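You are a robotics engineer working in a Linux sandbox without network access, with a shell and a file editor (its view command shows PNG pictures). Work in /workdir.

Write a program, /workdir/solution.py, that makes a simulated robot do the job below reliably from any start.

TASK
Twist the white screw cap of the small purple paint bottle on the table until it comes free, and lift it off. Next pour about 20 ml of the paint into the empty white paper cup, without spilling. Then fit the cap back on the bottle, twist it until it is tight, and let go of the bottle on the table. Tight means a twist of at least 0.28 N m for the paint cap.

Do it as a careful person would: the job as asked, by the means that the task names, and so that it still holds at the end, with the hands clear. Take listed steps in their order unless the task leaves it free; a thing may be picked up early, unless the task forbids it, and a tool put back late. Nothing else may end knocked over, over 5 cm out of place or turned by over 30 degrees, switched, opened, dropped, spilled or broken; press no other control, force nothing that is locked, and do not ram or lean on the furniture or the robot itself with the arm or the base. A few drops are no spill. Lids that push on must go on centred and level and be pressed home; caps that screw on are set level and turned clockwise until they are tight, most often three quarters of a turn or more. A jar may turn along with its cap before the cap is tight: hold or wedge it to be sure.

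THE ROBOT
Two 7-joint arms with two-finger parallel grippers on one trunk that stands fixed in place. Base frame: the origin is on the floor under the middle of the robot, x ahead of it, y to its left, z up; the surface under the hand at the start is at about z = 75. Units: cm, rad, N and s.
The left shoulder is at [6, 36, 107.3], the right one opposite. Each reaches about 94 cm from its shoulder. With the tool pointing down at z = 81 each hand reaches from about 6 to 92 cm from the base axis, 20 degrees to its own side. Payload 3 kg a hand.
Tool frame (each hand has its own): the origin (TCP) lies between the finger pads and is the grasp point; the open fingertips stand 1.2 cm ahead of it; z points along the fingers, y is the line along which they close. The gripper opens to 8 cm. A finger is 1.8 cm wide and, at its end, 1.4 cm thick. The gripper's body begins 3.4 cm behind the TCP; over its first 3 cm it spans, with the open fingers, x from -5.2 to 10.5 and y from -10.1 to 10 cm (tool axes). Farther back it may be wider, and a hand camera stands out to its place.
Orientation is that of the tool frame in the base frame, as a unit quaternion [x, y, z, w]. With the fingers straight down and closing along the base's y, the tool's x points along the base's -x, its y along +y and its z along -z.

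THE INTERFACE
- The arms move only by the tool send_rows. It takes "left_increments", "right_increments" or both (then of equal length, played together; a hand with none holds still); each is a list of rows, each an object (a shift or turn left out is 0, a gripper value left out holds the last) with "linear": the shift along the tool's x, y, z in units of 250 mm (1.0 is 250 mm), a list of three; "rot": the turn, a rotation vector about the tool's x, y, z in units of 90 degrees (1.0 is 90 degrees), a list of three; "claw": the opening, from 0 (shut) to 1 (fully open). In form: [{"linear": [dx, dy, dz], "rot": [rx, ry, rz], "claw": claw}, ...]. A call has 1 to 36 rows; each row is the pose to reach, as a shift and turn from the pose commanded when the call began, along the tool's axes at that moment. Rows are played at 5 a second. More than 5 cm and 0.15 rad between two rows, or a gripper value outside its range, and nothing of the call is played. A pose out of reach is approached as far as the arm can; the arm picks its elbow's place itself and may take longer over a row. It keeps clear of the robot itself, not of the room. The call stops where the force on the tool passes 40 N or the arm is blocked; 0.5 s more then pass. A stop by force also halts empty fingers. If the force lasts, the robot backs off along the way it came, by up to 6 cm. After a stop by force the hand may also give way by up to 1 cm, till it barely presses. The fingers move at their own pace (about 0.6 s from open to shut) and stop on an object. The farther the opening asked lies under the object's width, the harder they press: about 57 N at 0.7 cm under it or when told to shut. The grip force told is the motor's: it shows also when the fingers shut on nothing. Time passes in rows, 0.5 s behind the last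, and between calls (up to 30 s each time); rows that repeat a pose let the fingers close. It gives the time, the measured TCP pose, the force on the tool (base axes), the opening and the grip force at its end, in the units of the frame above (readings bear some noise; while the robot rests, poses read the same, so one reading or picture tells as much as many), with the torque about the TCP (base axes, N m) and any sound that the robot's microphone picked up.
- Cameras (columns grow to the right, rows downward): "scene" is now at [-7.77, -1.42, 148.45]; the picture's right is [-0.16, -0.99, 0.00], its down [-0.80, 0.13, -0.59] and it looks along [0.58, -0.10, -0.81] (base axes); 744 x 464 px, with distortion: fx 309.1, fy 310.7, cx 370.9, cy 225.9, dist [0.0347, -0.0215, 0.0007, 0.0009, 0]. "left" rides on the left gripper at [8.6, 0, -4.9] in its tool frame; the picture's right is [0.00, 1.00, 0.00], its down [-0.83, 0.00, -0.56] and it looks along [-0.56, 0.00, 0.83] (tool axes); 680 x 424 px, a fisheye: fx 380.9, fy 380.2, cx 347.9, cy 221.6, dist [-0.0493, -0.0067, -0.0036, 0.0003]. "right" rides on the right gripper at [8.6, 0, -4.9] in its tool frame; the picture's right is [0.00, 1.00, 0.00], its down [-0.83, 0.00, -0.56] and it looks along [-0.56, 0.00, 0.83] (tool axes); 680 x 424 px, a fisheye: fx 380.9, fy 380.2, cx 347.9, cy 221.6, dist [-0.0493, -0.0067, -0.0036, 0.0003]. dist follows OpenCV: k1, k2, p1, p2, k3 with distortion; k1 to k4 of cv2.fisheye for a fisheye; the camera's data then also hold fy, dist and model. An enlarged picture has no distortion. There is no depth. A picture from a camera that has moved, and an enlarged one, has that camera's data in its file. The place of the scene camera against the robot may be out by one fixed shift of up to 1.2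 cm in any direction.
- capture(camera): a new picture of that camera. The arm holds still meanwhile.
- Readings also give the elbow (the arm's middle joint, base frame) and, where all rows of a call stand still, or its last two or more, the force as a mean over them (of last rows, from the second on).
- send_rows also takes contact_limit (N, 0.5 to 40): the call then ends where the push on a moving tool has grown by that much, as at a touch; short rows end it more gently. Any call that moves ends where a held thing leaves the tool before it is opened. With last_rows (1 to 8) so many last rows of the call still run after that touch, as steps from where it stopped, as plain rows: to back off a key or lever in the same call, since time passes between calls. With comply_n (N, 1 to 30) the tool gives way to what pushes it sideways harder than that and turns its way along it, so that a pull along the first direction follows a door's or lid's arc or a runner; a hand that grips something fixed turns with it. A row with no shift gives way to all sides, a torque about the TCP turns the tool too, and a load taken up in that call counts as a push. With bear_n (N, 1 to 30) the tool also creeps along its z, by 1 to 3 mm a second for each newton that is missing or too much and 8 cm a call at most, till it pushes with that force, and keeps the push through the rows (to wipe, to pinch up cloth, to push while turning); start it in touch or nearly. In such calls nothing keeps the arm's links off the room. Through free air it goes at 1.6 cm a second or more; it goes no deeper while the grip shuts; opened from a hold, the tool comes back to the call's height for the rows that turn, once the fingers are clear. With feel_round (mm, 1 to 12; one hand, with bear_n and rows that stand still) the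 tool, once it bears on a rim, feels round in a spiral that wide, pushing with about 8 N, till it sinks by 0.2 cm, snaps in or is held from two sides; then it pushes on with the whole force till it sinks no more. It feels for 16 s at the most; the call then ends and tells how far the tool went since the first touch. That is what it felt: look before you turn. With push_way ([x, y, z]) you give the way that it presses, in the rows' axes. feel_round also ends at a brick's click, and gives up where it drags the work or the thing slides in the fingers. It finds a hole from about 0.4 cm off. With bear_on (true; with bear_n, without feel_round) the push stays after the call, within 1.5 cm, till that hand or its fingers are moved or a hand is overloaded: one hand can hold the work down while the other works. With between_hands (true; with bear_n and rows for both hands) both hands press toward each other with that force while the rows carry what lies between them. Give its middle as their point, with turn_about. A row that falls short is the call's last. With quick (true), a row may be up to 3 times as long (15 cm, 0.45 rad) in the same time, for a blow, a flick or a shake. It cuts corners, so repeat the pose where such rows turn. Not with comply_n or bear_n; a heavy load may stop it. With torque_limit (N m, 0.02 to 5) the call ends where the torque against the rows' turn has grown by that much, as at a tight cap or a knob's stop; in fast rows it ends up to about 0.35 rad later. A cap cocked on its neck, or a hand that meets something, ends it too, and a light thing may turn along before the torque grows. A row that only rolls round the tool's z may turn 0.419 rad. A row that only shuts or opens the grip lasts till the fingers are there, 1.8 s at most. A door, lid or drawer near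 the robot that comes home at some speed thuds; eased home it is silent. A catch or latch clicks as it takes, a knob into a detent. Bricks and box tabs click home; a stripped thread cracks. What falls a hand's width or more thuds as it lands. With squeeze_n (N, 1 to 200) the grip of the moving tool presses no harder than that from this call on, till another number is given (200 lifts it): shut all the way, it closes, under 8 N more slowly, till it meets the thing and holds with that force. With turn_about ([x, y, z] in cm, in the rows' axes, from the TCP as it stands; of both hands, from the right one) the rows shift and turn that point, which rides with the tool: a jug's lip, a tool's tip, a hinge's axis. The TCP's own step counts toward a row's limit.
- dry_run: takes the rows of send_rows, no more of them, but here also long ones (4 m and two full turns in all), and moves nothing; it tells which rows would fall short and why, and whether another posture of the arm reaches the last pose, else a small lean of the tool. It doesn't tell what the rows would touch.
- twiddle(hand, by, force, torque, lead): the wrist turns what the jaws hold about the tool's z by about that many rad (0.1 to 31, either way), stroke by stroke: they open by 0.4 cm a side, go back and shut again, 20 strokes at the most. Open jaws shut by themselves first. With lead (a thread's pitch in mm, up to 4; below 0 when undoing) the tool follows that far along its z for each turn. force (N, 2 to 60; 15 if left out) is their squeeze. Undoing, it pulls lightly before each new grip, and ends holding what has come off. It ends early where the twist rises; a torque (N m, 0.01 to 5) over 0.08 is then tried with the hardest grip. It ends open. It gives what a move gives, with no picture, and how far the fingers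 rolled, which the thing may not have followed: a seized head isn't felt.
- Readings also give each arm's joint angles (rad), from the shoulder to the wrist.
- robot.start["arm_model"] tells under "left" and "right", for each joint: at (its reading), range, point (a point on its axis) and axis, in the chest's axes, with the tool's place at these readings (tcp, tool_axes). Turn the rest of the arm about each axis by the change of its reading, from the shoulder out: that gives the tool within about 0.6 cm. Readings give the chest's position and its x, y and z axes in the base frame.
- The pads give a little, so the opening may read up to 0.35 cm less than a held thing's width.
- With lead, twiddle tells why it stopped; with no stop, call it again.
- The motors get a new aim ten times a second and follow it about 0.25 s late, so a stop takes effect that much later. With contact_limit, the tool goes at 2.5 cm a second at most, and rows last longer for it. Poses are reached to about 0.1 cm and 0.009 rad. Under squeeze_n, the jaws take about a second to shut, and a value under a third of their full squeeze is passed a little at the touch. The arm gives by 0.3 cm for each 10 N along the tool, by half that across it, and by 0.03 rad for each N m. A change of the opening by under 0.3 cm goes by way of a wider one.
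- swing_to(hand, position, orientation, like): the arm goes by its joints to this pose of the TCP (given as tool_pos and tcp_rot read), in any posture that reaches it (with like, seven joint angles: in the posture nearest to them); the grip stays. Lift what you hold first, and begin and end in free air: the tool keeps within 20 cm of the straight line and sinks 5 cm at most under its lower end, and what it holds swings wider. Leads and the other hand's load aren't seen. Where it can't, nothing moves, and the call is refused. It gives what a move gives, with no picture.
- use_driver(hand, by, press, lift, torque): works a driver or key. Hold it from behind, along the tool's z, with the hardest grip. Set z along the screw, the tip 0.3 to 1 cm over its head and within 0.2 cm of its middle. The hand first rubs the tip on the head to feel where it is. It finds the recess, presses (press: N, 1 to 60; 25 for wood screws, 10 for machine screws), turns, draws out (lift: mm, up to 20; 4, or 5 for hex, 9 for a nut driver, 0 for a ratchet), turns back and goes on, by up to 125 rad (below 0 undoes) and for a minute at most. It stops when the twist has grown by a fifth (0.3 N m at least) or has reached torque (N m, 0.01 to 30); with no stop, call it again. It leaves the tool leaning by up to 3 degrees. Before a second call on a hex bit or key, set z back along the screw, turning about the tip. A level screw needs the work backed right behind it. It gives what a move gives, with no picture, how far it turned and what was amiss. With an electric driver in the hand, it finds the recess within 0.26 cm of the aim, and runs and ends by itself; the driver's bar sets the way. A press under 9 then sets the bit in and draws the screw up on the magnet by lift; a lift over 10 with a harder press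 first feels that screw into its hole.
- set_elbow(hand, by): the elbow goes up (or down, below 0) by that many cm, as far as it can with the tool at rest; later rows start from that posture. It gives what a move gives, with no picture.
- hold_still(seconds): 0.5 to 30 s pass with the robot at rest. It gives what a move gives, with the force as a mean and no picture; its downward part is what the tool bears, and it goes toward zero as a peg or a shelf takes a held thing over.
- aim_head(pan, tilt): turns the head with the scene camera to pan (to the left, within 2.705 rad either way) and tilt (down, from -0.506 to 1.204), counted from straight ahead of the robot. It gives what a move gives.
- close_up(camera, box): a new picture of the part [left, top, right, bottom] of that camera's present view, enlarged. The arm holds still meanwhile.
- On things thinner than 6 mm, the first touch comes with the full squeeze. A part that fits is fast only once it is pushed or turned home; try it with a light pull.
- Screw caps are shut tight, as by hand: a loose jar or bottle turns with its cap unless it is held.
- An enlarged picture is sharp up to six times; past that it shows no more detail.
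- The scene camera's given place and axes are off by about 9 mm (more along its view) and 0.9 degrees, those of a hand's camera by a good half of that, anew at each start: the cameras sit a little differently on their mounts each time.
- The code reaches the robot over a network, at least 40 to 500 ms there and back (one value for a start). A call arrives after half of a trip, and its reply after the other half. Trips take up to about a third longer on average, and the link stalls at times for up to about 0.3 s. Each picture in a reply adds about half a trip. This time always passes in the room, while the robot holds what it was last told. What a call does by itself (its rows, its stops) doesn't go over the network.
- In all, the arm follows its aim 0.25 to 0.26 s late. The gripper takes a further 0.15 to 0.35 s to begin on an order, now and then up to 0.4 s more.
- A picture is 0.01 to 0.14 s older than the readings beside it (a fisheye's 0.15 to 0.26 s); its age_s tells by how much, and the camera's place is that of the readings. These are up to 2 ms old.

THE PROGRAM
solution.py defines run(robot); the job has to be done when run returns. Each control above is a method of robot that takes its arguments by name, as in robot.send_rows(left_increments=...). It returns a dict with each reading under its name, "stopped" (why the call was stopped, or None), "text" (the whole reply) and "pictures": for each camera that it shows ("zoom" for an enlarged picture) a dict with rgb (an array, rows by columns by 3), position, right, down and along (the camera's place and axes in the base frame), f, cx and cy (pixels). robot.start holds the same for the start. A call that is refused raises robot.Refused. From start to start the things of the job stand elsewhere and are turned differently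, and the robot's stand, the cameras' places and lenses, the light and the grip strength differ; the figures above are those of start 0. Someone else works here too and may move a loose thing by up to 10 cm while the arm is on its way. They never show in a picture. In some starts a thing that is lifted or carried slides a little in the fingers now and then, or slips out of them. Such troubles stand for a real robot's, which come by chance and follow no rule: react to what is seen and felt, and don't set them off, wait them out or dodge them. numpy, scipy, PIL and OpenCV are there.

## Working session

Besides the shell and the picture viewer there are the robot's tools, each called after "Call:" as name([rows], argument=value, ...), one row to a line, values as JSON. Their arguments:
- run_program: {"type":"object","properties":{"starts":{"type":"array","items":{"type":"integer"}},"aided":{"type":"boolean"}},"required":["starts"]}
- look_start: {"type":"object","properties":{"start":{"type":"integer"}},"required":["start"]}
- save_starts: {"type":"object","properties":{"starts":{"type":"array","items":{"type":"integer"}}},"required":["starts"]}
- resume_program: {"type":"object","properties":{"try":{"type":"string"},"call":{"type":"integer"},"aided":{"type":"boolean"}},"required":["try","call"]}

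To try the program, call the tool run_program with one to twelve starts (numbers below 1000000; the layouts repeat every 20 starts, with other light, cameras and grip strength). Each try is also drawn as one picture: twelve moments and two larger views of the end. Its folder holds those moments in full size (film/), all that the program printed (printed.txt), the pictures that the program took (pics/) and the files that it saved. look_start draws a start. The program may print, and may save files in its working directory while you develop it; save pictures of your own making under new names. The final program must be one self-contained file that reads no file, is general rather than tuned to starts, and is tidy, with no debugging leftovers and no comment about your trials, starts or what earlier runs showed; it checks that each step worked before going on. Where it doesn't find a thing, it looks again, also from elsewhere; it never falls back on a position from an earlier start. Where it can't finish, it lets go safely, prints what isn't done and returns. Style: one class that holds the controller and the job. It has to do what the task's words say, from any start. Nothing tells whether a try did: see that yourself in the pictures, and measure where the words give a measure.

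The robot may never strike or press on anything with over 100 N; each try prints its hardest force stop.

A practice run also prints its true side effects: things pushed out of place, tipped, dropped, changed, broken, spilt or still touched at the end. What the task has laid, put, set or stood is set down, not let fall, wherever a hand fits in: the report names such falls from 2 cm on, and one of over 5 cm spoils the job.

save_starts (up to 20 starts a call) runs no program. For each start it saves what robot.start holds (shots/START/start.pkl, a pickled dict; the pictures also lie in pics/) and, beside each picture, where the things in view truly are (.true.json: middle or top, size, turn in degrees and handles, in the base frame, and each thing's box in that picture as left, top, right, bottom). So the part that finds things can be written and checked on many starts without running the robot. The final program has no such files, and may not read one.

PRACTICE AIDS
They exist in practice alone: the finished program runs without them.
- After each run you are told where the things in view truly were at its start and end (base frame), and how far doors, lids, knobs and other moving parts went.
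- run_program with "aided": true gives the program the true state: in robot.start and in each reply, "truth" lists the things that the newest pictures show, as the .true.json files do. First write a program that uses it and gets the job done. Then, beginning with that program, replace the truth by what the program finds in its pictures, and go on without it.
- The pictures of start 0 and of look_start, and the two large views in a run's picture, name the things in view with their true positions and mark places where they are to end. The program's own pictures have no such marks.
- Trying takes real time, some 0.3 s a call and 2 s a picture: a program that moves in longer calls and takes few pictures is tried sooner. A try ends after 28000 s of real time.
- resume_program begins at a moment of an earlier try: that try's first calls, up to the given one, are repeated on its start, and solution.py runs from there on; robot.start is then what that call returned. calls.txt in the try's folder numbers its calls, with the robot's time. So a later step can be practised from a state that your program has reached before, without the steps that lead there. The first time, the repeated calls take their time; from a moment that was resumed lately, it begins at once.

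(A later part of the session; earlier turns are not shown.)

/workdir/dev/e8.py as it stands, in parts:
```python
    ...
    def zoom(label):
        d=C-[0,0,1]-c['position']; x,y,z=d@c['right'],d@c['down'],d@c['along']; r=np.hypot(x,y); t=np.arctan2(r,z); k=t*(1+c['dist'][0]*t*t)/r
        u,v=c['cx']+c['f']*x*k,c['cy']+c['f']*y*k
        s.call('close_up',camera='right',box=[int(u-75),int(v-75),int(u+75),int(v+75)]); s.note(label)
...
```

Call:
run_program(starts=[100,101,102,103,104,105,106,107,108,109])

```text
start 100: the program ran to its end; ended at 251 s after 110 calls; force stops 0; side effects: none; picture: runs/016_start100/film.png
truly, at the start (base frame, cm): paint bottle middle [57.4, 15.2, 79.4], turned 109.0 degrees; paper cup middle [82.5, 6.8, 78.8], turned 58.0 degrees; lamp head middle [81.0, -7.5, 120.6], turned to 0.0 degrees (shut -40.0, open 40.0); sifting flap middle [67.3, -30.0, 84.7], turned to -0.0 degrees (shut 0.0, open 100.0); pouring flap middle [67.7, -32.5, 84.7], turned to -0.0 degrees (shut 0.0, open 100.0); paint cap middle [57.4, 15.2, 83.4], turned 109.0 degrees; glitter shaker middle [67.5, -31.2, 79.7], turned -82.0 degrees; craft mat middle [75.1, -2.4, 75.1], turned -90.0 degrees; paper cup middle [82.6, -10.2, 78.8], turned -90.0 degrees; frosted plastic sheet middle [77.5, -5.7, 75.2], turned -85.0 degrees; sifting flap middle [72.7, -38.3, 84.7], turned to -0.0 degrees (shut 0.0, open 100.0); craft stick middle [53.5, -32.0, 75.1], turned -78.0 degrees; pouring flap middle [72.3, -40.8, 84.7], turned to -0.0 degrees (shut 0.0, open 100.0); fabric blossom middle [56.9, 35.4, 75.6], turned -90.0 degrees; glitter shaker middle [72.5, -39.5, 79.7], turned -100.0 degrees; fabric blossom middle [63.2, 35.3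, 75.6], turned -40.0 degrees
truly, at the end (base frame, cm): paint bottle middle [50.4, 0.0, 79.4], turned 89.0 degrees; paper cup middle [82.5, 6.8, 78.8], turned 58.0 degrees; paper cup middle [60.0, -41.5, 78.6], turned -90.0 degrees; pouring flap middle [67.7, -32.5, 84.7], turned to -0.0 degrees (shut 0.0, open 100.0); sifting flap middle [67.3, -30.0, 84.7], turned to -0.0 degrees (shut 0.0, open 100.0); fabric blossom middle [56.9, 35.4, 75.6], turned -90.0 degrees; craft stick middle [53.5, -32.0, 75.1], turned -78.0 degrees; pouring flap middle [72.3, -40.8, 84.7], turned to -0.0 degrees (shut 0.0, open 100.0); sifting flap middle [72.7, -38.3, 84.7], turned to -0.0 degrees (shut 0.0, open 100.0); fabric blossom middle [56.8, 28.8, 75.6], turned -65.0 degrees; paper plate middle [60.0, 32.2, 75.8], turned -90.0 degrees; fabric blossom middle [63.2, 35.3, 75.6], turned -40.0 degrees; glitter shaker middle [67.5, -31.2, 79.7], turned -82.0 degrees; fabric blossom middle [63.3, 28.9, 75.6], turned -15.0 degrees; glitter shaker middle [72.5, -39.5, 79.7], turned -100.0 degrees; sifting flap middle [77.2, -46.3, 84.7], turned to -0.0 degrees (shut 0.0, open 100.0)
truly, parts that move: lamp head turns from -40 (shut) to 40 (open) degrees: 0 at the start, 0 to 0 on the way, 0 at the end; sifting flap turns from 0 (shut) to 100 (open) degrees: -0 at the start, -0 to -0 on the way, -0 at the end; pouring flap turns from 0 (shut) to 100 (open) degrees: -0 at the start, -0 to -0 on the way, -0 at the end; sifting flap turns from 0 (shut) to 100 (open) degrees: -0 at the start, -0 to -0 on the way, -0 at the end; pouring flap turns from 0 (shut) to 100 (open) degrees: -0 at the start, -0 to -0 on the way, -0 at the end; sifting flap turns from 0 (shut) to 100 (open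) degrees: -0 at the start, -0 to -0 on the way, -0 at the end; pouring flap turns from 0 (shut) to 100 (open) degrees: -0 at the start, -0 to -0 on the way, -0 at the end; kitchen scale tare button slides from 0 (shut) to 2 (open) mm: -0 at the start, -0 to -0 on the way, -0 at the end
Poured 18.9 ml.
The cap is tight: 0.47 N m after 254 degrees.
The job is done.

start 101: the program ran to its end; ended at 231 s after 116 calls; force stops 0; side effects: none; picture: runs/016_start101/film.png
truly, at the start (base frame, cm): paint bottle middle [62.6, 0.6, 79.4], turned 111.0 degrees; paper cup middle [88.2, 10.5, 78.8], turned 58.0 degrees; sifting flap middle [72.3, -25.0, 84.7], turned to -0.0 degrees (shut 0.0, open 100.0); pouring flap middle [72.7, -27.5, 84.7], turned to -0.0 degrees (shut 0.0, open 100.0); fabric blossom middle [61.8, 33.8, 75.6], turned -65.0 degrees; sifting flap middle [77.7, -33.3, 84.7], turned to -0.0 degrees (shut 0.0, open 100.0); glitter shaker middle [72.5, -26.2, 79.7], turned -82.0 degrees; pouring flap middle [77.3, -35.8, 84.7], turned to -0.0 degrees (shut 0.0, open 100.0); fabric blossom middle [68.3, 33.9, 75.6], turned -15.0 degrees; paint cap middle [62.6, 0.6, 83.4], turned 111.0 degrees; paper plate middle [65.0, 37.2, 75.8], turned -90.0 degrees; paper cup middle [65.0, -36.5, 78.6], turned -90.0 degrees; fabric blossom middle [61.9, 40.4, 75.6], turned -90.0 degrees; craft stick middle [58.5, -27.0, 75.1], turned -78.0 degrees; fabric blossom middle [68.2, 40.3, 75.6], turned -40.0 degrees; glitter shaker middle [77.5, -34.5, 79.7], turned -100.0 degrees
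truly, at the end (base frame, cm): paint bottle middle [55.0, 0.0, 79.4], turned 108.0 degrees; paper cup middle [88.2, 10.5, 78.8], turned 58.0 degrees; paper cup middle [65.0, -36.5, 78.6], turned -90.0 degrees; fabric blossom middle [61.9, 40.4, 75.6], turned -90.0 degrees; fabric blossom middle [61.8, 33.8, 75.6], turned -65.0 degrees; craft stick middle [58.5, -27.0, 75.1], turned -78.0 degrees; paper plate middle [65.0, 37.2, 75.8], turned -90.0 degrees; pouring flap middle [72.7, -27.5, 84.7], turned to -0.0 degrees (shut 0.0, open 100.0); fabric blossom middle [68.2, 40.3, 75.6], turned -40.0 degrees; sifting flap middle [72.3, -25.0, 84.7], turned to -0.0 degrees (shut 0.0, open 100.0); pouring flap middle [77.3, -35.8, 84.7], turned to -0.0 degrees (shut 0.0, open 100.0); fabric blossom middle [68.3, 33.9, 75.6], turned -15.0 degrees; sifting flap middle [77.7, -33.3, 84.7], turned to -0.0 degrees (shut 0.0, open 100.0); glitter shaker middle [72.5, -26.2, 79.7], turned -82.0 degrees; glitter shaker middle [77.5, -34.5, 79.7], turned -100.0 degrees; sifting flap middle [82.2, -41.3, 84.7], turned to -0.0 degrees (shut 0.0, open 100.0)
truly, parts that move: sifting flap turns from 0 (shut) to 100 (open) degrees: -0 at the start, -0 to -0 on the way, -0 at the end; pouring flap turns from 0 (shut) to 100 (open) degrees: -0 at the start, -0 to -0 on the way, -0 at the end; sifting flap turns from 0 (shut) to 100 (open) degrees: -0 at the start, -0 to -0 on the way, -0 at the end; pouring flap turns from 0 (shut) to 100 (open) degrees: -0 at the start, -0 to -0 on the way, -0 at the end; lamp head turns from -40 (shut) to 40 (open) degrees: 0 at the start, 0 to 0 on the way, 0 at the end; sifting flap turns from 0 (shut) to 100 (open) degrees: -0 at the start, -0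 to -0 on the way, -0 at the end; pouring flap turns from 0 (shut) to 100 (open) degrees: -0 at the start, -0 to -0 on the way, -0 at the end; sifting flap turns from 0 (shut) to 100 (open) degrees: -0 at the start, -0 to -0 on the way, -0 at the end
Poured 21.4 ml.
The cap is tight: 0.46 N m after 253 degrees.
The job is done.

start 102: the program ran to its end; ended at 310 s after 132 calls; force stops 0; side effects: none; picture: runs/016_start102/film.png
truly, at the start (base frame, cm): paint bottle middle [64.9, 4.7, 79.4], turned 59.0 degrees; paper cup middle [78.1, 11.2, 78.8], turned 171.0 degrees; paint cap middle [64.9, 4.7, 83.4], turned 59.0 degrees; sifting flap middle [77.3, -25.0, 84.7], turned to -0.0 degrees (shut 0.0, open 100.0); pouring flap middle [77.7, -27.4, 84.7], turned to -0.0 degrees (shut 0.0, open 100.0); craft stick middle [63.5, -27.0, 75.1], turned -78.0 degrees; glitter shaker middle [77.5, -26.2, 79.7], turned -82.0 degrees; lamp head middle [91.1, -2.5, 120.6], turned to 0.0 degrees (shut -40.0, open 40.0); paper cup middle [70.0, -36.5, 78.6], turned -90.0 degrees; fabric blossom middle [66.8, 33.8, 75.6], turned -65.0 degrees; pouring flap middle [82.3, -35.7, 84.7], turned to -0.0 degrees (shut 0.0, open 100.0); fabric blossom middle [66.9, 40.4, 75.6], turned -90.0 degrees; paper plate middle [70.0, 37.2, 75.8], turned -90.0 degrees; glitter shaker middle [82.5, -34.5, 79.7], turned -100.0 degrees; fabric blossom middle [73.3, 33.9, 75.6], turned -15.0 degrees
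truly, at the end (base frame, cm): paint bottle middle [54.8, 0.0, 79.4], turned 54.0 degrees; paper cup middle [78.1, 11.2, 78.8], turned 171.0 degrees; fabric blossom middle [66.9, 40.4, 75.6], turned -90.0 degrees; paper cup middle [70.0, -36.5, 78.6], turned -90.0 degrees; fabric blossom middle [66.8, 33.8, 75.6], turned -65.0 degrees; craft stick middle [63.5, -27.0, 75.1], turned -78.0 degrees; paper plate middle [70.0, 37.2, 75.8], turned -90.0 degrees; fabric blossom middle [73.2, 40.3, 75.6], turned -40.0 degrees; supply drawer middle [56.0, -41.0, 66.1], slid to 0.0 (shut 0.0, open 31.0); pouring flap middle [77.7, -27.4, 84.7], turned to -0.0 degrees (shut 0.0, open 100.0); fabric blossom middle [73.3, 33.9, 75.6], turned -15.0 degrees; sifting flap middle [77.3, -25.0, 84.7], turned to -0.0 degrees (shut 0.0, open 100.0); tool drawer middle [56.0, 31.0, 66.1], slid to 0.0 (shut 0.0, open 31.0); pouring flap middle [82.3, -35.7, 84.7], turned to -0.0 degrees (shut 0.0, open 100.0); sifting flap middle [82.7, -33.3, 84.7], turned to -0.0 degrees (shut 0.0, open 100.0); glitter shaker middle [77.5, -26.2, 79.7], turned -82.0 degrees
truly, parts that move: sifting flap turns from 0 (shut) to 100 (open) degrees: -0 at the start, -0 to -0 on the way, -0 at the end; pouring flap turns from 0 (shut) to 100 (open) degrees: -0 at the start, -0 to -0 on the way, -0 at the end; lamp head turns from -40 (shut) to 40 (open) degrees: 0 at the start, 0 to 0 on the way, 0 at the end; pouring flap turns from 0 (shut) to 100 (open) degrees: -0 at the start, -0 to -0 on the way, -0 at the end; supply drawer slides from 0 (shut) to 310 (open) mm: 0 at the start, 0 to 0 on the way, 0 at the end; tool drawer slides from 0 (shut) to 310 (open) mm: 0 at the start, 0 to 0 on the way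, 0 at the end; sifting flap turns from 0 (shut) to 100 (open) degrees: -0 at the start, -0 to -0 on the way, -0 at the end; sifting flap turns from 0 (shut) to 100 (open) degrees: -0 at the start, -0 to -0 on the way, -0 at the end
Poured 19.3 ml.
Setback: the right hand lost what it held.
The cap is tight: 0.47 N m after 254 degrees.
The job is done.

start 103: the program ran to its end; ended at 305 s after 170 calls; force stops 0; side effects: none; picture: runs/016_start103/film.png
truly, at the start (base frame, cm): paint bottle middle [50.8, -5.0, 79.4], turned -177.0 degrees; paper cup middle [73.2, -1.6, 78.8], turned 154.0 degrees; paint cap middle [50.8, -5.0, 83.4], turned -177.0 degrees; sifting flap middle [67.3, -30.0, 84.7], turned to -0.0 degrees (shut 0.0, open 100.0); pouring flap middle [67.7, -32.5, 84.7], turned to -0.0 degrees (shut 0.0, open 100.0); lamp head middle [81.0, -7.5, 120.6], turned to 0.0 degrees (shut -40.0, open 40.0); fabric blossom middle [56.8, 28.8, 75.6], turned -65.0 degrees; fabric blossom middle [63.3, 28.9, 75.6], turned -15.0 degrees; paper plate middle [60.0, 32.2, 75.8], turned -90.0 degrees; fabric blossom middle [56.9, 35.4, 75.6], turned -90.0 degrees; glitter shaker middle [67.5, -31.2, 79.7], turned -82.0 degrees; fabric blossom middle [63.2, 35.3, 75.6], turned -40.0 degrees; craft stick middle [53.5, -32.0, 75.1], turned -78.0 degrees; sifting flap middle [72.7, -38.3, 84.7], turned to -0.0 degrees (shut 0.0, open 100.0); pouring flap middle [72.3, -40.8, 84.7], turned to -0.0 degrees (shut 0.0, open 100.0); paper cup middle [60.0, -41.5, 78.6], turned -90.0 degrees
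truly, at the end (base frame, cm): paint bottle middle [44.0, 0.1, 79.4], turned 168.0 degrees; paper cup middle [73.2, -1.6, 78.8], turned 154.0 degrees; paper cup middle [60.0, -41.5, 78.6], turned -90.0 degrees; pouring flap middle [67.7, -32.5, 84.7], turned to -0.0 degrees (shut 0.0, open 100.0); fabric blossom middle [56.9, 35.4, 75.6], turned -90.0 degrees; sifting flap middle [67.3, -30.0, 84.7], turned to -0.0 degrees (shut 0.0, open 100.0); craft stick middle [53.5, -32.0, 75.1], turned -78.0 degrees; pouring flap middle [72.3, -40.8, 84.7], turned to -0.0 degrees (shut 0.0, open 100.0); fabric blossom middle [56.8, 28.8, 75.6], turned -65.0 degrees; paper plate middle [60.0, 32.2, 75.8], turned -90.0 degrees; sifting flap middle [72.7, -38.3, 84.7], turned to -0.0 degrees (shut 0.0, open 100.0); fabric blossom middle [63.2, 35.3, 75.6], turned -40.0 degrees; glitter shaker middle [67.5, -31.2, 79.7], turned -82.0 degrees; fabric blossom middle [63.3, 28.9, 75.6], turned -15.0 degrees; glitter shaker middle [72.5, -39.5, 79.7], turned -100.0 degrees; sifting flap middle [77.2, -46.3, 84.7], turned to -0.0 degrees (shut 0.0, open 100.0)
truly, parts that move: sifting flap turns from 0 (shut) to 100 (open) degrees: -0 at the start, -0 to -0 on the way, -0 at the end; pouring flap turns from 0 (shut) to 100 (open) degrees: -0 at the start, -0 to -0 on the way, -0 at the end; lamp head turns from -40 (shut) to 40 (open) degrees: 0 at the start, 0 to 0 on the way, 0 at the end; sifting flap turns from 0 (shut) to 100 (open) degrees: -0 at the start, -0 to -0 on the way, -0 at the end; pouring flap turns from 0 (shut) to 100 (open) degrees: -0 at the start, -0 to -0 on the way, -0 at the end; sifting flap turns from 0 (shut) to 100 (open) degrees: -0 at the start,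 -0 to -0 on the way, -0 at the end; sifting flap turns from 0 (shut) to 100 (open) degrees: -0 at the start, -0 to -0 on the way, -0 at the end; pouring flap turns from 0 (shut) to 100 (open) degrees: -0 at the start, -0 to -0 on the way, -0 at the end
Poured 19.4 ml.
Setback: the right hand lost what it held.
The cap is tight: 0.43 N m after 253 degrees.
The job is done.

start 104: the program ran to its end; ended at 233 s after 113 calls; force stops 0; side effects: none; picture: runs/016_start104/film.png
truly, at the start (base frame, cm): paint bottle middle [56.8, 7.2, 79.4], turned 128.0 degrees; paper cup middle [73.0, -18.6, 78.8], turned -152.0 degrees; paint cap middle [56.8, 7.2, 83.4], turned 128.0 degrees; sifting flap middle [72.3, -35.0, 84.7], turned to -0.0 degrees (shut 0.0, open 100.0); lamp head middle [86.0, -12.5, 120.6], turned to 0.0 degrees (shut -40.0, open 40.0); pouring flap middle [72.7, -37.5, 84.7], turned to -0.0 degrees (shut 0.0, open 100.0); craft stick middle [58.5, -37.0, 75.1], turned -78.0 degrees; glitter shaker middle [72.5, -36.2, 79.7], turned -82.0 degrees; fabric blossom middle [61.8, 23.8, 75.6], turned -65.0 degrees; paper plate middle [65.0, 27.2, 75.8], turned -90.0 degrees; fabric blossom middle [61.9, 30.4, 75.6], turned -90.0 degrees; fabric blossom middle [68.3, 23.9, 75.6], turned -15.0 degrees; sifting flap middle [77.7, -43.3, 84.7], turned to -0.0 degrees (shut 0.0, open 100.0); craft mat middle [80.1, -7.4, 75.1], turned -90.0 degrees; fabric blossom middle [68.2, 30.3, 75.6], turned -40.0 degrees; paper cup middle [65.0, -46.5, 78.6], turned -90.0 degrees
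truly, at the end (base frame, cm): paint bottle middle [49.9, 0.0, 79.4], turned 122.0 degrees; paper cup middle [73.0, -18.6, 78.8], turned -152.0 degrees; craft stick middle [58.5, -37.0, 75.1], turned -78.0 degrees; paper cup middle [65.0, -46.5, 78.6], turned -90.0 degrees; pouring flap middle [72.7, -37.5, 84.7], turned to -0.0 degrees (shut 0.0, open 100.0); sifting flap middle [72.3, -35.0, 84.7], turned to -0.0 degrees (shut 0.0, open 100.0); fabric blossom middle [61.9, 30.4, 75.6], turned -90.0 degrees; glitter shaker middle [72.5, -36.2, 79.7], turned -82.0 degrees; pouring flap middle [77.3, -45.8, 84.7], turned to -0.0 degrees (shut 0.0, open 100.0); sifting flap middle [77.7, -43.3, 84.7], turned to -0.0 degrees (shut 0.0, open 100.0); fabric blossom middle [61.8, 23.8, 75.6], turned -65.0 degrees; paper plate middle [65.0, 27.2, 75.8], turned -90.0 degrees; fabric blossom middle [68.2, 30.3, 75.6], turned -40.0 degrees; kitchen scale tare button middle [57.9, 68.7, 76.9], slid to -0.0 (shut 0.0, open 0.2); glitter shaker middle [77.5, -44.5, 79.7], turned -100.0 degrees; fabric blossom middle [68.3, 23.9, 75.6], turned -15.0 degrees
truly, parts that move: sifting flap turns from 0 (shut) to 100 (open) degrees: -0 at the start, -0 to -0 on the way, -0 at the end; lamp head turns from -40 (shut) to 40 (open) degrees: 0 at the start, 0 to 0 on the way, 0 at the end; pouring flap turns from 0 (shut) to 100 (open) degrees: -0 at the start, -0 to -0 on the way, -0 at the end; sifting flap turns from 0 (shut) to 100 (open) degrees: -0 at the start, -0 to -0 on the way, -0 at the end; pouring flap turns from 0 (shut) to 100 (open) degrees: -0 at the start, -0 to -0 on the way, -0 at the end; pouring flap turns from 0 (shut) to 100 (open) degrees: -0 at the start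, -0 to -0 on the way, -0 at the end; kitchen scale tare button slides from 0 (shut) to 2 (open) mm: -0 at the start, -0 to -0 on the way, -0 at the end; lamp button slides from 0 (shut) to 3 (open) mm: -0 at the start, -0 to -0 on the way, -0 at the end
Poured 19.9 ml.
The cap is tight: 0.47 N m after 253 degrees.
The job is done.

start 105: the program ran to its end; ended at 250 s after 142 calls; force stops 0; side effects: none; picture: runs/016_start105/film.png
truly, at the start (base frame, cm): paint bottle middle [59.1, -18.6, 79.4], turned 96.0 degrees; paper cup middle [84.5, -2.0, 78.8], turned 78.0 degrees; paint cap middle [59.1, -18.6, 83.4], turned 96.0 degrees; lamp head middle [91.1, -12.5, 120.6], turned to 0.0 degrees (shut -40.0, open 40.0); fabric blossom middle [66.8, 23.8, 75.6], turned -65.0 degrees; fabric blossom middle [73.3, 23.9, 75.6], turned -15.0 degrees; sifting flap middle [77.3, -35.0, 84.7], turned to -0.0 degrees (shut 0.0, open 100.0); paper plate middle [70.0, 27.2, 75.8], turned -90.0 degrees; pouring flap middle [77.7, -37.4, 84.7], turned to -0.0 degrees (shut 0.0, open 100.0); craft stick middle [63.5, -37.0, 75.1], turned -78.0 degrees; fabric blossom middle [66.9, 30.4, 75.6], turned -90.0 degrees; fabric blossom middle [73.2, 30.3, 75.6], turned -40.0 degrees
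truly, at the end (base frame, cm): paint bottle middle [52.0, 0.1, 79.4], turned 107.0 degrees; paper cup middle [84.5, -2.0, 78.8], turned 78.0 degrees; craft stick middle [63.5, -37.0, 75.1], turned -78.0 degrees; paper cup middle [70.0, -46.5, 78.6], turned -90.0 degrees; fabric blossom middle [66.9, 30.4, 75.6], turned -90.0 degrees; pouring flap middle [77.7, -37.4, 84.7], turned to -0.0 degrees (shut 0.0, open 100.0); sifting flap middle [77.3, -35.0, 84.7], turned to -0.0 degrees (shut 0.0, open 100.0); fabric blossom middle [66.8, 23.8, 75.6], turned -65.0 degrees; paper plate middle [70.0, 27.2, 75.8], turned -90.0 degrees; glitter shaker middle [77.5, -36.2, 79.7], turned -82.0 degrees; supply drawer middle [56.0, -51.0, 66.1], slid to 0.0 (shut 0.0, open 31.0); fabric blossom middle [73.2, 30.3, 75.6], turned -40.0 degrees; pouring flap middle [82.3, -45.7, 84.7], turned to -0.0 degrees (shut 0.0, open 100.0); sifting flap middle [82.7, -43.3, 84.7], turned to -0.0 degrees (shut 0.0, open 100.0); kitchen scale tare button middle [62.9, 68.7, 76.9], slid to -0.0 (shut 0.0, open 0.2)
truly, parts that move: lamp head turns from -40 (shut) to 40 (open) degrees: 0 at the start, 0 to 0 on the way, 0 at the end; sifting flap turns from 0 (shut) to 100 (open) degrees: -0 at the start, -0 to -0 on the way, -0 at the end; pouring flap turns from 0 (shut) to 100 (open) degrees: -0 at the start, -0 to -0 on the way, -0 at the end; pouring flap turns from 0 (shut) to 100 (open) degrees: -0 at the start, -0 to -0 on the way, -0 at the end; sifting flap turns from 0 (shut) to 100 (open) degrees: -0 at the start, -0 to -0 on the way, -0 at the end; pouring flap turns from 0 (shut) to 100 (open) degrees: -0 at the start, -0 to -0 on the way, -0 at the end; sifting flap turns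 from 0 (shut) to 100 (open) degrees: -0 at the start, -0 to -0 on the way, -0 at the end; kitchen scale tare button slides from 0 (shut) to 2 (open) mm: -0 at the start, -0 to -0 on the way, -0 at the end
Poured 19.6 ml.
The cap is tight: 0.46 N m after 254 degrees.
The job is done.

start 106: the program ran to its end; ended at 254 s after 108 calls; force stops 0; side effects: none; picture: runs/016_start106/film.png
truly, at the start (base frame, cm): paint bottle middle [57.1, -19.5, 79.4], turned 16.0 degrees; paper cup middle [78.8, -10.0, 78.8], turned 55.0 degrees; paper cup middle [65.0, -41.5, 78.6], turned -90.0 degrees; pouring flap middle [72.7, -32.4, 84.7], turned to -0.0 degrees (shut 0.0, open 100.0); paint cap middle [57.1, -19.5, 83.4], turned 16.0 degrees; sifting flap middle [72.3, -30.0, 84.7], turned to -0.0 degrees (shut 0.0, open 100.0); craft stick middle [58.5, -32.0, 75.1], turned -78.0 degrees; pouring flap middle [77.3, -40.7, 84.7], turned to -0.0 degrees (shut 0.0, open 100.0); glitter shaker middle [72.5, -31.2, 79.7], turned -82.0 degrees; glitter shaker middle [77.5, -39.5, 79.7], turned -100.0 degrees; glitter shaker middle [82.5, -47.5, 79.7], turned -76.0 degrees; start button middle [81.0, -68.0, 87.6], slid to -0.0 (shut 0.0, open 0.2)
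truly, at the end (base frame, cm): paint bottle middle [49.9, 0.1, 79.4], turned 18.0 degrees; paper cup middle [78.8, -10.0, 78.8], turned 55.0 degrees; paper cup middle [65.0, -41.5, 78.6], turned -90.0 degrees; craft stick middle [58.5, -32.0, 75.1], turned -78.0 degrees; fabric blossom middle [61.9, 35.4, 75.6], turned -90.0 degrees; pouring flap middle [72.7, -32.4, 84.7], turned to -0.0 degrees (shut 0.0, open 100.0); sifting flap middle [72.3, -30.0, 84.7], turned to -0.0 degrees (shut 0.0, open 100.0); fabric blossom middle [61.8, 28.8, 75.6], turned -65.0 degrees; paper plate middle [65.0, 32.2, 75.8], turned -90.0 degrees; fabric blossom middle [68.2, 35.3, 75.6], turned -40.0 degrees; glitter shaker middle [72.5, -31.2, 79.7], turned -82.0 degrees; fabric blossom middle [68.3, 28.9, 75.6], turned -15.0 degrees; glitter shaker middle [77.5, -39.5, 79.7], turned -100.0 degrees; kitchen scale tare button middle [57.9, 73.7, 76.9], slid to -0.0 (shut 0.0, open 0.2)
truly, parts that move: pouring flap turns from 0 (shut) to 100 (open) degrees: -0 at the start, -0 to -0 on the way, -0 at the end; sifting flap turns from 0 (shut) to 100 (open) degrees: -0 at the start, -0 to -0 on the way, -0 at the end; pouring flap turns from 0 (shut) to 100 (open) degrees: -0 at the start, -0 to -0 on the way, -0 at the end; start button slides from 0 (shut) to 2 (open) mm: -0 at the start, -0 to -0 on the way, -0 at the end; kitchen scale tare button slides from 0 (shut) to 2 (open) mm: -0 at the start, -0 to -0 on the way, -0 at the end; sifting flap turns from 0 (shut) to 100 (open) degrees: -0 at the start, -0 to -0 on the way, -0 at the end; sifting flap turns from 0 (shut) to 100 (open) degrees: -0 at the start, -0 to -0 on the way, -0 at the end; lamp head turns from -40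 (shut) to 40 (open) degrees: 0 at the start, 0 to 0 on the way, 0 at the end
Poured 20.3 ml.
The cap is tight: 0.44 N m after 253 degrees.
The job is done.

start 107: the program ran to its end; ended at 254 s after 116 calls; force stops 0; side effects: none; picture: runs/016_start107/film.png
truly, at the start (base frame, cm): paint bottle middle [57.6, -10.1, 79.4], turned 27.0 degrees; paper cup middle [76.6, -9.7, 78.8], turned 2.0 degrees; lamp head middle [86.0, -2.5, 120.6], turned to 0.0 degrees (shut -40.0, open 40.0); paint cap middle [57.6, -10.1, 83.4], turned 27.0 degrees; craft mat middle [80.1, 2.6, 75.1], turned -90.0 degrees; fabric blossom middle [68.3, 33.9, 75.6], turned -15.0 degrees; fabric blossom middle [61.8, 33.8, 75.6], turned -65.0 degrees; pouring flap middle [72.7, -27.4, 84.7], turned to -0.0 degrees (shut 0.0, open 100.0); sifting flap middle [72.3, -25.0, 84.7], turned to -0.0 degrees (shut 0.0, open 100.0); frosted plastic sheet middle [82.6, -0.7, 75.2], turned -85.0 degrees; paper plate middle [65.0, 37.2, 75.8], turned -90.0 degrees; paper cup middle [65.0, -36.5, 78.6], turned -90.0 degrees; pouring flap middle [77.3, -35.7, 84.7], turned to -0.0 degrees (shut 0.0, open 100.0); sifting flap middle [77.7, -33.3, 84.7], turned to -0.0 degrees (shut 0.0, open 100.0); paper cup middle [87.6, -5.2, 78.8], turned -90.0 degrees; fabric blossom middle [68.2, 40.3, 75.6], turned -40.0 degrees
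truly, at the end (base frame, cm): paint bottle middle [51.2, 0.0, 79.4], turned 32.0 degrees; paper cup middle [76.6, -9.7, 78.8], turned 2.0 degrees; fabric blossom middle [61.9, 40.4, 75.6], turned -90.0 degrees; paper cup middle [65.0, -36.5, 78.6], turned -90.0 degrees; fabric blossom middle [61.8, 33.8, 75.6], turned -65.0 degrees; paper plate middle [65.0, 37.2, 75.8], turned -90.0 degrees; craft stick middle [58.5, -27.0, 75.1], turned -78.0 degrees; pouring flap middle [72.7, -27.4, 84.7], turned to -0.0 degrees (shut 0.0, open 100.0); fabric blossom middle [68.2, 40.3, 75.6], turned -40.0 degrees; sifting flap middle [72.3, -25.0, 84.7], turned to -0.0 degrees (shut 0.0, open 100.0); fabric blossom middle [68.3, 33.9, 75.6], turned -15.0 degrees; pouring flap middle [77.3, -35.7, 84.7], turned to -0.0 degrees (shut 0.0, open 100.0); sifting flap middle [77.7, -33.3, 84.7], turned to -0.0 degrees (shut 0.0, open 100.0); glitter shaker middle [72.5, -26.2, 79.7], turned -82.0 degrees; glitter shaker middle [77.5, -34.5, 79.7], turned -100.0 degrees; sifting flap middle [82.2, -41.3, 84.7], turned to -0.0 degrees (shut 0.0, open 100.0)
truly, parts that move: lamp head turns from -40 (shut) to 40 (open) degrees: 0 at the start, 0 to 0 on the way, 0 at the end; pouring flap turns from 0 (shut) to 100 (open) degrees: -0 at the start, -0 to -0 on the way, -0 at the end; sifting flap turns from 0 (shut) to 100 (open) degrees: -0 at the start, -0 to -0 on the way, -0 at the end; pouring flap turns from 0 (shut) to 100 (open) degrees: -0 at the start, -0 to -0 on the way, -0 at the end; sifting flap turns from 0 (shut) to 100 (open) degrees: -0 at the start, -0 to -0 on the way, -0 at the end; sifting flap turns from 0 (shut) to 100 (open) degrees: -0 at the start, -0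 to -0 on the way, -0 at the end; pouring flap turns from 0 (shut) to 100 (open) degrees: -0 at the start, -0 to -0 on the way, -0 at the end; sifting flap turns from 0 (shut) to 100 (open) degrees: -0 at the start, -0 to -0 on the way, -0 at the end
Poured 18.3 ml.
The cap is tight: 0.45 N m after 253 degrees.
The job is done.

start 108: the program ran to its end; ended at 256 s after 114 calls; force stops 0; side effects: none; picture: runs/016_start108/film.png
truly, at the start (base frame, cm): paint bottle middle [55.5, -14.5, 79.4], turned 100.0 degrees; paper cup middle [85.7, 10.0, 78.8], turned -34.0 degrees; paint cap middle [55.5, -14.5, 83.4], turned 100.0 degrees; pouring flap middle [72.7, -27.4, 84.7], turned to -0.0 degrees (shut 0.0, open 100.0); fabric blossom middle [61.8, 33.8, 75.6], turned -65.0 degrees; sifting flap middle [72.3, -25.0, 84.7], turned to -0.0 degrees (shut 0.0, open 100.0); paper cup middle [65.0, -36.5, 78.6], turned -90.0 degrees; pouring flap middle [77.3, -35.7, 84.7], turned to -0.0 degrees (shut 0.0, open 100.0); sifting flap middle [77.7, -33.3, 84.7], turned to -0.0 degrees (shut 0.0, open 100.0); fabric blossom middle [68.3, 33.9, 75.6], turned -15.0 degrees; lamp head middle [86.0, -2.5, 120.6], turned to 0.0 degrees (shut -40.0, open 40.0); paper plate middle [65.0, 37.2, 75.8], turned -90.0 degrees; craft stick middle [58.5, -27.0, 75.1], turned -78.0 degrees; fabric blossom middle [61.9, 40.4, 75.6], turned -90.0 degrees; glitter shaker middle [72.5, -26.2, 79.7], turned -82.0 degrees; craft mat middle [80.1, 2.6, 75.1], turned -90.0 degrees
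truly, at the end (base frame, cm): paint bottle middle [48.5, 0.0, 79.4], turned 105.0 degrees; paper cup middle [85.7, 10.0, 78.8], turned -34.0 degrees; paper cup middle [65.0, -36.5, 78.6], turned -90.0 degrees; fabric blossom middle [61.9, 40.4, 75.6], turned -90.0 degrees; fabric blossom middle [61.8, 33.8, 75.6], turned -65.0 degrees; craft stick middle [58.5, -27.0, 75.1], turned -78.0 degrees; paper plate middle [65.0, 37.2, 75.8], turned -90.0 degrees; pouring flap middle [72.7, -27.4, 84.7], turned to -0.0 degrees (shut 0.0, open 100.0); fabric blossom middle [68.2, 40.3, 75.6], turned -40.0 degrees; sifting flap middle [72.3, -25.0, 84.7], turned to -0.0 degrees (shut 0.0, open 100.0); pouring flap middle [77.3, -35.7, 84.7], turned to -0.0 degrees (shut 0.0, open 100.0); fabric blossom middle [68.3, 33.9, 75.6], turned -15.0 degrees; sifting flap middle [77.7, -33.3, 84.7], turned to -0.0 degrees (shut 0.0, open 100.0); glitter shaker middle [72.5, -26.2, 79.7], turned -82.0 degrees; glitter shaker middle [77.5, -34.5, 79.7], turned -100.0 degrees; sifting flap middle [82.2, -41.3, 84.7], turned to -0.0 degrees (shut 0.0, open 100.0)
truly, parts that move: pouring flap turns from 0 (shut) to 100 (open) degrees: -0 at the start, -0 to -0 on the way, -0 at the end; sifting flap turns from 0 (shut) to 100 (open) degrees: -0 at the start, -0 to -0 on the way, -0 at the end; pouring flap turns from 0 (shut) to 100 (open) degrees: -0 at the start, -0 to -0 on the way, -0 at the end; sifting flap turns from 0 (shut) to 100 (open) degrees: -0 at the start, -0 to -0 on the way, -0 at the end; lamp head turns from -40 (shut) to 40 (open) degrees: 0 at the start, 0 to 0 on the way, 0 at the end; sifting flap turns from 0 (shut) to 100 (open) degrees: -0 at the start,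 -0 to -0 on the way, -0 at the end; pouring flap turns from 0 (shut) to 100 (open) degrees: -0 at the start, -0 to -0 on the way, -0 at the end; lamp button slides from 0 (shut) to 3 (open) mm: -0 at the start, -0 to -0 on the way, -0 at the end
Poured 20.3 ml.
The cap is tight: 0.46 N m after 254 degrees.
The job is done.

start 109: the program ran to its end; ended at 241 s after 119 calls; force stops 0; side effects: none; picture: runs/016_start109/film.png
truly, at the start (base frame, cm): paint bottle middle [56.3, -1.3, 79.4], turned -88.0 degrees; paper cup middle [76.4, -0.8, 78.8], turned -125.0 degrees; sifting flap middle [67.3, -30.0, 84.7], turned to -0.0 degrees (shut 0.0, open 100.0); pouring flap middle [67.7, -32.5, 84.7], turned to -0.0 degrees (shut 0.0, open 100.0); paint cap middle [56.3, -1.3, 83.4], turned -88.0 degrees; craft stick middle [53.5, -32.0, 75.1], turned -78.0 degrees; glitter shaker middle [67.5, -31.2, 79.7], turned -82.0 degrees; paper cup middle [60.0, -41.5, 78.6], turned -90.0 degrees; sifting flap middle [72.7, -38.3, 84.7], turned to -0.0 degrees (shut 0.0, open 100.0); pouring flap middle [72.3, -40.8, 84.7], turned to -0.0 degrees (shut 0.0, open 100.0); fabric blossom middle [56.8, 28.8, 75.6], turned -65.0 degrees; lamp head middle [81.0, -7.5, 120.6], turned to 0.0 degrees (shut -40.0, open 40.0); paper plate middle [60.0, 32.2, 75.8], turned -90.0 degrees; fabric blossom middle [63.3, 28.9, 75.6], turned -15.0 degrees; fabric blossom middle [56.9, 35.4, 75.6], turned -90.0 degrees; fabric blossom middle [63.2, 35.3, 75.6], turned -40.0 degrees
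truly, at the end (base frame, cm): paint bottle middle [49.5, 0.1, 79.4], turned -92.0 degrees; paper cup middle [76.4, -0.8, 78.8], turned -125.0 degrees; paper cup middle [60.0, -41.5, 78.6], turned -90.0 degrees; pouring flap middle [67.7, -32.5, 84.7], turned to -0.0 degrees (shut 0.0, open 100.0); fabric blossom middle [56.9, 35.4, 75.6], turned -90.0 degrees; sifting flap middle [67.3, -30.0, 84.7], turned to -0.0 degrees (shut 0.0, open 100.0); craft stick middle [53.5, -32.0, 75.1], turned -78.0 degrees; pouring flap middle [72.3, -40.8, 84.7], turned to -0.0 degrees (shut 0.0, open 100.0); fabric blossom middle [56.8, 28.8, 75.6], turned -65.0 degrees; paper plate middle [60.0, 32.2, 75.8], turned -90.0 degrees; sifting flap middle [72.7, -38.3, 84.7], turned to -0.0 degrees (shut 0.0, open 100.0); fabric blossom middle [63.2, 35.3, 75.6], turned -40.0 degrees; glitter shaker middle [67.5, -31.2, 79.7], turned -82.0 degrees; fabric blossom middle [63.3, 28.9, 75.6], turned -15.0 degrees; glitter shaker middle [72.5, -39.5, 79.7], turned -100.0 degrees; sifting flap middle [77.2, -46.3, 84.7], turned to -0.0 degrees (shut 0.0, open 100.0)
truly, parts that move: sifting flap turns from 0 (shut) to 100 (open) degrees: -0 at the start, -0 to -0 on the way, -0 at the end; pouring flap turns from 0 (shut) to 100 (open) degrees: -0 at the start, -0 to -0 on the way, -0 at the end; sifting flap turns from 0 (shut) to 100 (open) degrees: -0 at the start, -0 to -0 on the way, -0 at the end; pouring flap turns from 0 (shut) to 100 (open) degrees: -0 at the start, -0 to -0 on the way, -0 at the end; lamp head turns from -40 (shut) to 40 (open) degrees: 0 at the start, 0 to 0 on the way, 0 at the end; sifting flap turns from 0 (shut) to 100 (open) degrees: -0 at the start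, -0 to -0 on the way, -0 at the end; pouring flap turns from 0 (shut) to 100 (open) degrees: -0 at the start, -0 to -0 on the way, -0 at the end; sifting flap turns from 0 (shut) to 100 (open) degrees: -0 at the start, -0 to -0 on the way, -0 at the end
Poured 20.3 ml.
The cap is tight: 0.45 N m after 254 degrees.
The job is done.
```

View /workdir/runs/016_start103/film.png

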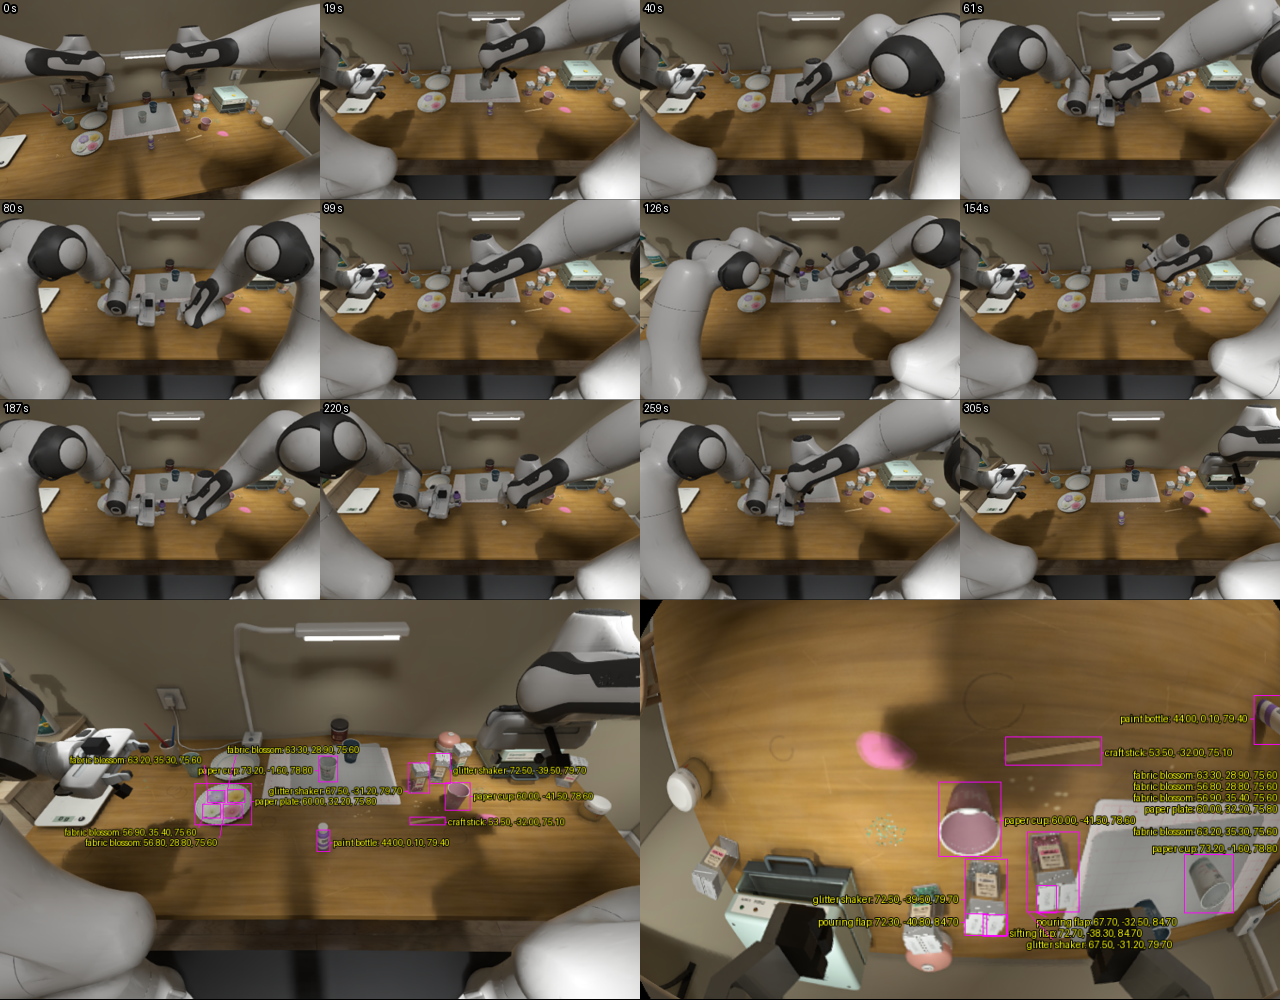

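View /workdir/runs/016_start107/film.png

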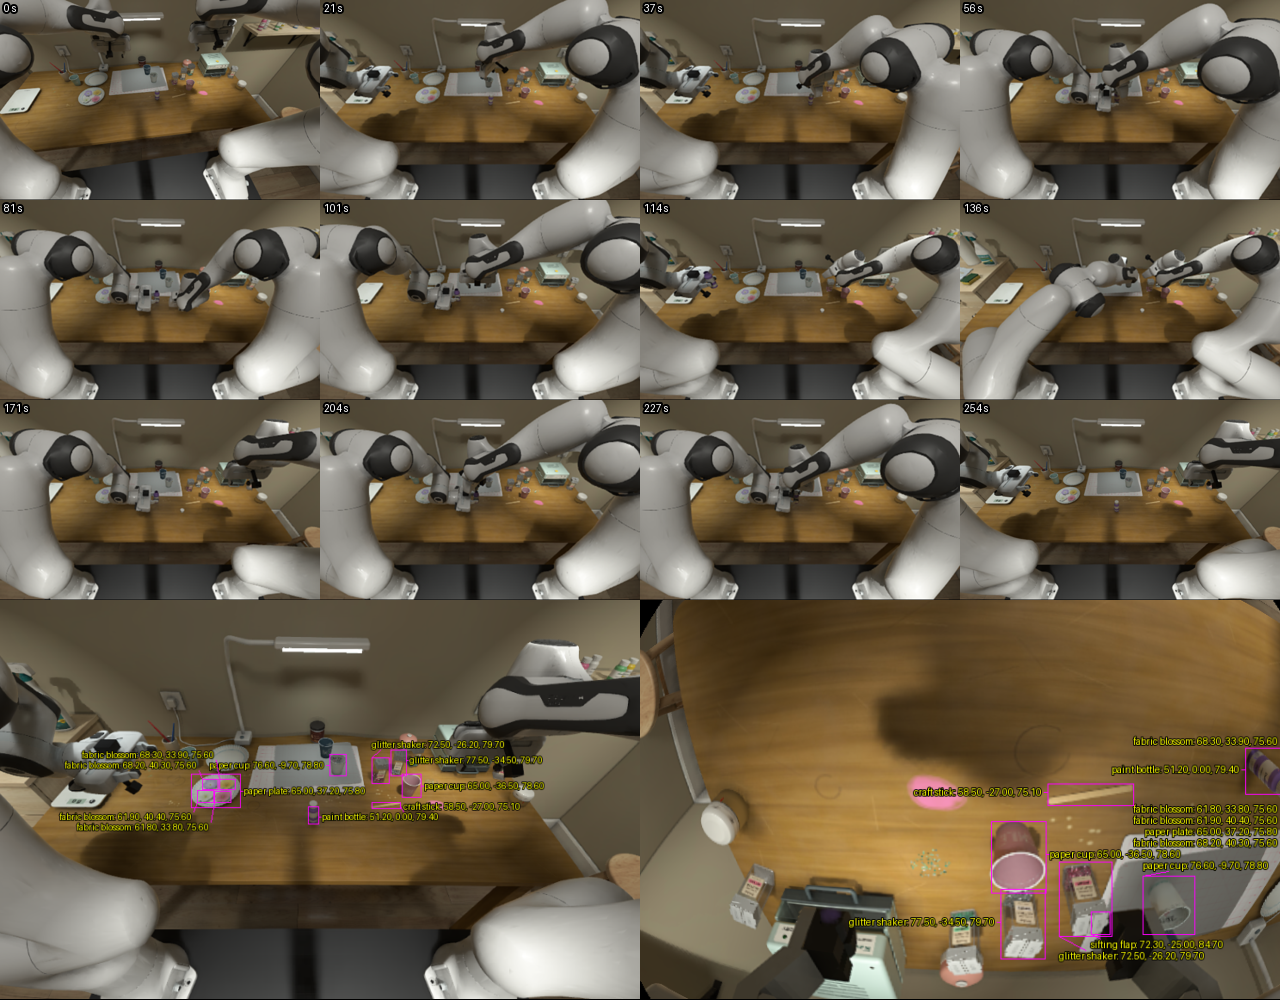

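```bash
cd /workdir; ls runs/016_start103; ls runs/016_start103/pics | head -80; sed -n 60,175p runs/016_start103/calls.txt | cut -c1-110
```

```text
calls.txt
film
film.png
pics
printed.txt
solution.py
000_left.json
000_left.png
000_right.json
000_right.png
000_scene.json
000_scene.png
008_zoom.json
008_zoom.png
009_zoom.json
009_zoom.png
012_right.json
012_right.png
014_right.json
014_right.png
017_right.json
017_right.png
019_right.json
019_right.png
023_right.json
023_right.png
032_right.json
032_right.png
051_right.json
051_right.png
053_right.json
053_right.png
060_right.json
060_right.png
063_right.json
063_right.png
067_right.json
067_right.png
068_zoom.json
068_zoom.png
070_zoom.json
070_zoom.png
072_zoom.json
072_zoom.png
074_zoom.json
074_zoom.png
077_zoom.json
077_zoom.png
079_zoom.json
079_zoom.png
081_zoom.json
081_zoom.png
083_zoom.json
083_zoom.png
087_zoom.json
087_zoom.png
089_zoom.json
089_zoom.png
091_zoom.json
091_zoom.png
093_zoom.json
093_zoom.png
095_zoom.json
095_zoom.png
097_zoom.json
097_zoom.png
099_zoom.json
099_zoom.png
102_zoom.json
102_zoom.png
104_zoom.json
104_zoom.png
106_zoom.json
106_zoom.png
108_zoom.json
108_zoom.png
110_zoom.json
110_zoom.png
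112_zoom.json
112_zoom.png
114_zoom.json
114_zoom.png
116_zoom.json
116_zoom.png
120_zoom.json
120_zoom.png
60 119.9 s send_rows
61 120.0 s close_up
62 121.0 s send_rows
63 121.0 s close_up
64 121.9 s send_rows
65 122.0 s close_up
66 123.6 s send_rows
67 126.2 s hold_still
68 126.2 s close_up
69 127.7 s send_rows
70 127.7 s close_up
71 128.6 s send_rows
72 128.6 s close_up
73 129.5 s send_rows
74 129.6 s close_up
75 130.4 s send_rows
76 130.5 s close_up
77 131.4 s send_rows
78 131.4 s close_up
79 132.3 s send_rows
80 132.4 s close_up
81 133.2 s send_rows
82 133.3 s close_up
83 134.2 s send_rows
84 134.2 s close_up
85 135.2 s send_rows
86 135.2 s close_up
87 136.1 s send_rows
88 136.2 s close_up
89 137.1 s send_rows
90 137.1 s close_up
91 138.0 s send_rows
92 138.0 s close_up
93 138.9 s send_rows
94 138.9 s close_up
95 139.8 s send_rows
96 139.9 s close_up
97 141.5 s send_rows
98 144.1 s hold_still
99 144.1 s close_up
100 145.8 s send_rows
101 147.9 s send_rows
102 154.3 s send_rows
103 161.5 s send_rows
104 166.2 s swing_to
105 171.9 s send_rows
106 175.7 s send_rows
107 175.7 s capture
108 179.5 s send_rows
109 179.6 s capture
110 182.4 s send_rows
111 184.2 s send_rows
112 184.2 s capture
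113 186.5 s send_rows
114 186.6 s capture
115 187.2 s capture
116 188.6 s send_rows
117 191.1 s send_rows
118 191.2 s capture
119 192.6 s send_rows
120 194.0 s send_rows
121 195.5 s send_rows
122 198.7 s send_rows
123 200.8 s send_rows
124 205.5 s send_rows
125 205.5 s capture
126 209.3 s send_rows
127 209.4 s capture
128 211.3 s send_rows
129 213.7 s send_rows
130 215.4 s send_rows
131 215.5 s capture
132 218.6 s send_rows
133 220.4 s send_rows
134 224.8 s send_rows
135 226.5 s send_rows
136 226.5 s capture
137 227.2 s capture
138 228.6 s send_rows
139 231.2 s send_rows
140 231.2 s capture
141 232.7 s send_rows
142 234.0 s send_rows
143 235.6 s send_rows
144 238.9 s send_rows
145 245.0 s send_rows
146 250.8 s send_rows
147 258.6 s send_rows
148 258.6 s capture
149 260.2 s send_rows
150 264.4 s send_rows
151 265.5 s send_rows
152 266.9 s send_rows
153 268.6 s send_rows
154 276.3 s send_rows
155 278.9 s send_rows
156 279.6 s send_rows
157 280.4 s send_rows
158 281.1 s send_rows
159 281.9 s send_rows
160 282.6 s send_rows
161 284.0 s send_rows
162 286.1 s send_rows
163 288.1 s send_rows
164 292.3 s send_rows
165 293.9 s send_rows
166 295.8 s send_rows
167 295.9 s capture
168 300.7 s send_rows
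169 302.2 s send_rows
170 305.1 s send_rows
```

```bash
cd /workdir; python3 - <<'E'
import glob,cv2,numpy as np
def tile(fs,labels,n,sz=200):
    ims=[]
    for f,l in zip(fs,labels):
        im=cv2.resize(cv2.imread(f),(sz,sz),interpolation=cv2.INTER_AREA)
        im=np.clip(im*1.5,0,255).astype(np.uint8)
        cv2.putText(im,l,(3,14),0,0.5,(0,255,255),1); ims.append(im)
    while len(ims)%n: ims.append(np.zeros_like(ims[0]))
    return np.vstack([np.hstack(ims[i:i+n]) for i in range(0,len(ims),n)])
fs=sorted(glob.glob('runs/016_start103/pics/*zoom.png'))[2:]
a=tile(fs,[f.split('/')[-1][:3] for f in fs],8,160)
fs=[sorted(glob.glob(f'runs/016_start{s}/pics/*zoom.png'))[-1] for s in range(100,110)]
b=tile(fs,[f.split('/')[1][4:] for f in fs],5,256)
cv2.imwrite('dev/cups16.png',np.vstack([a,b]))
E
```

```text
(no output)
```

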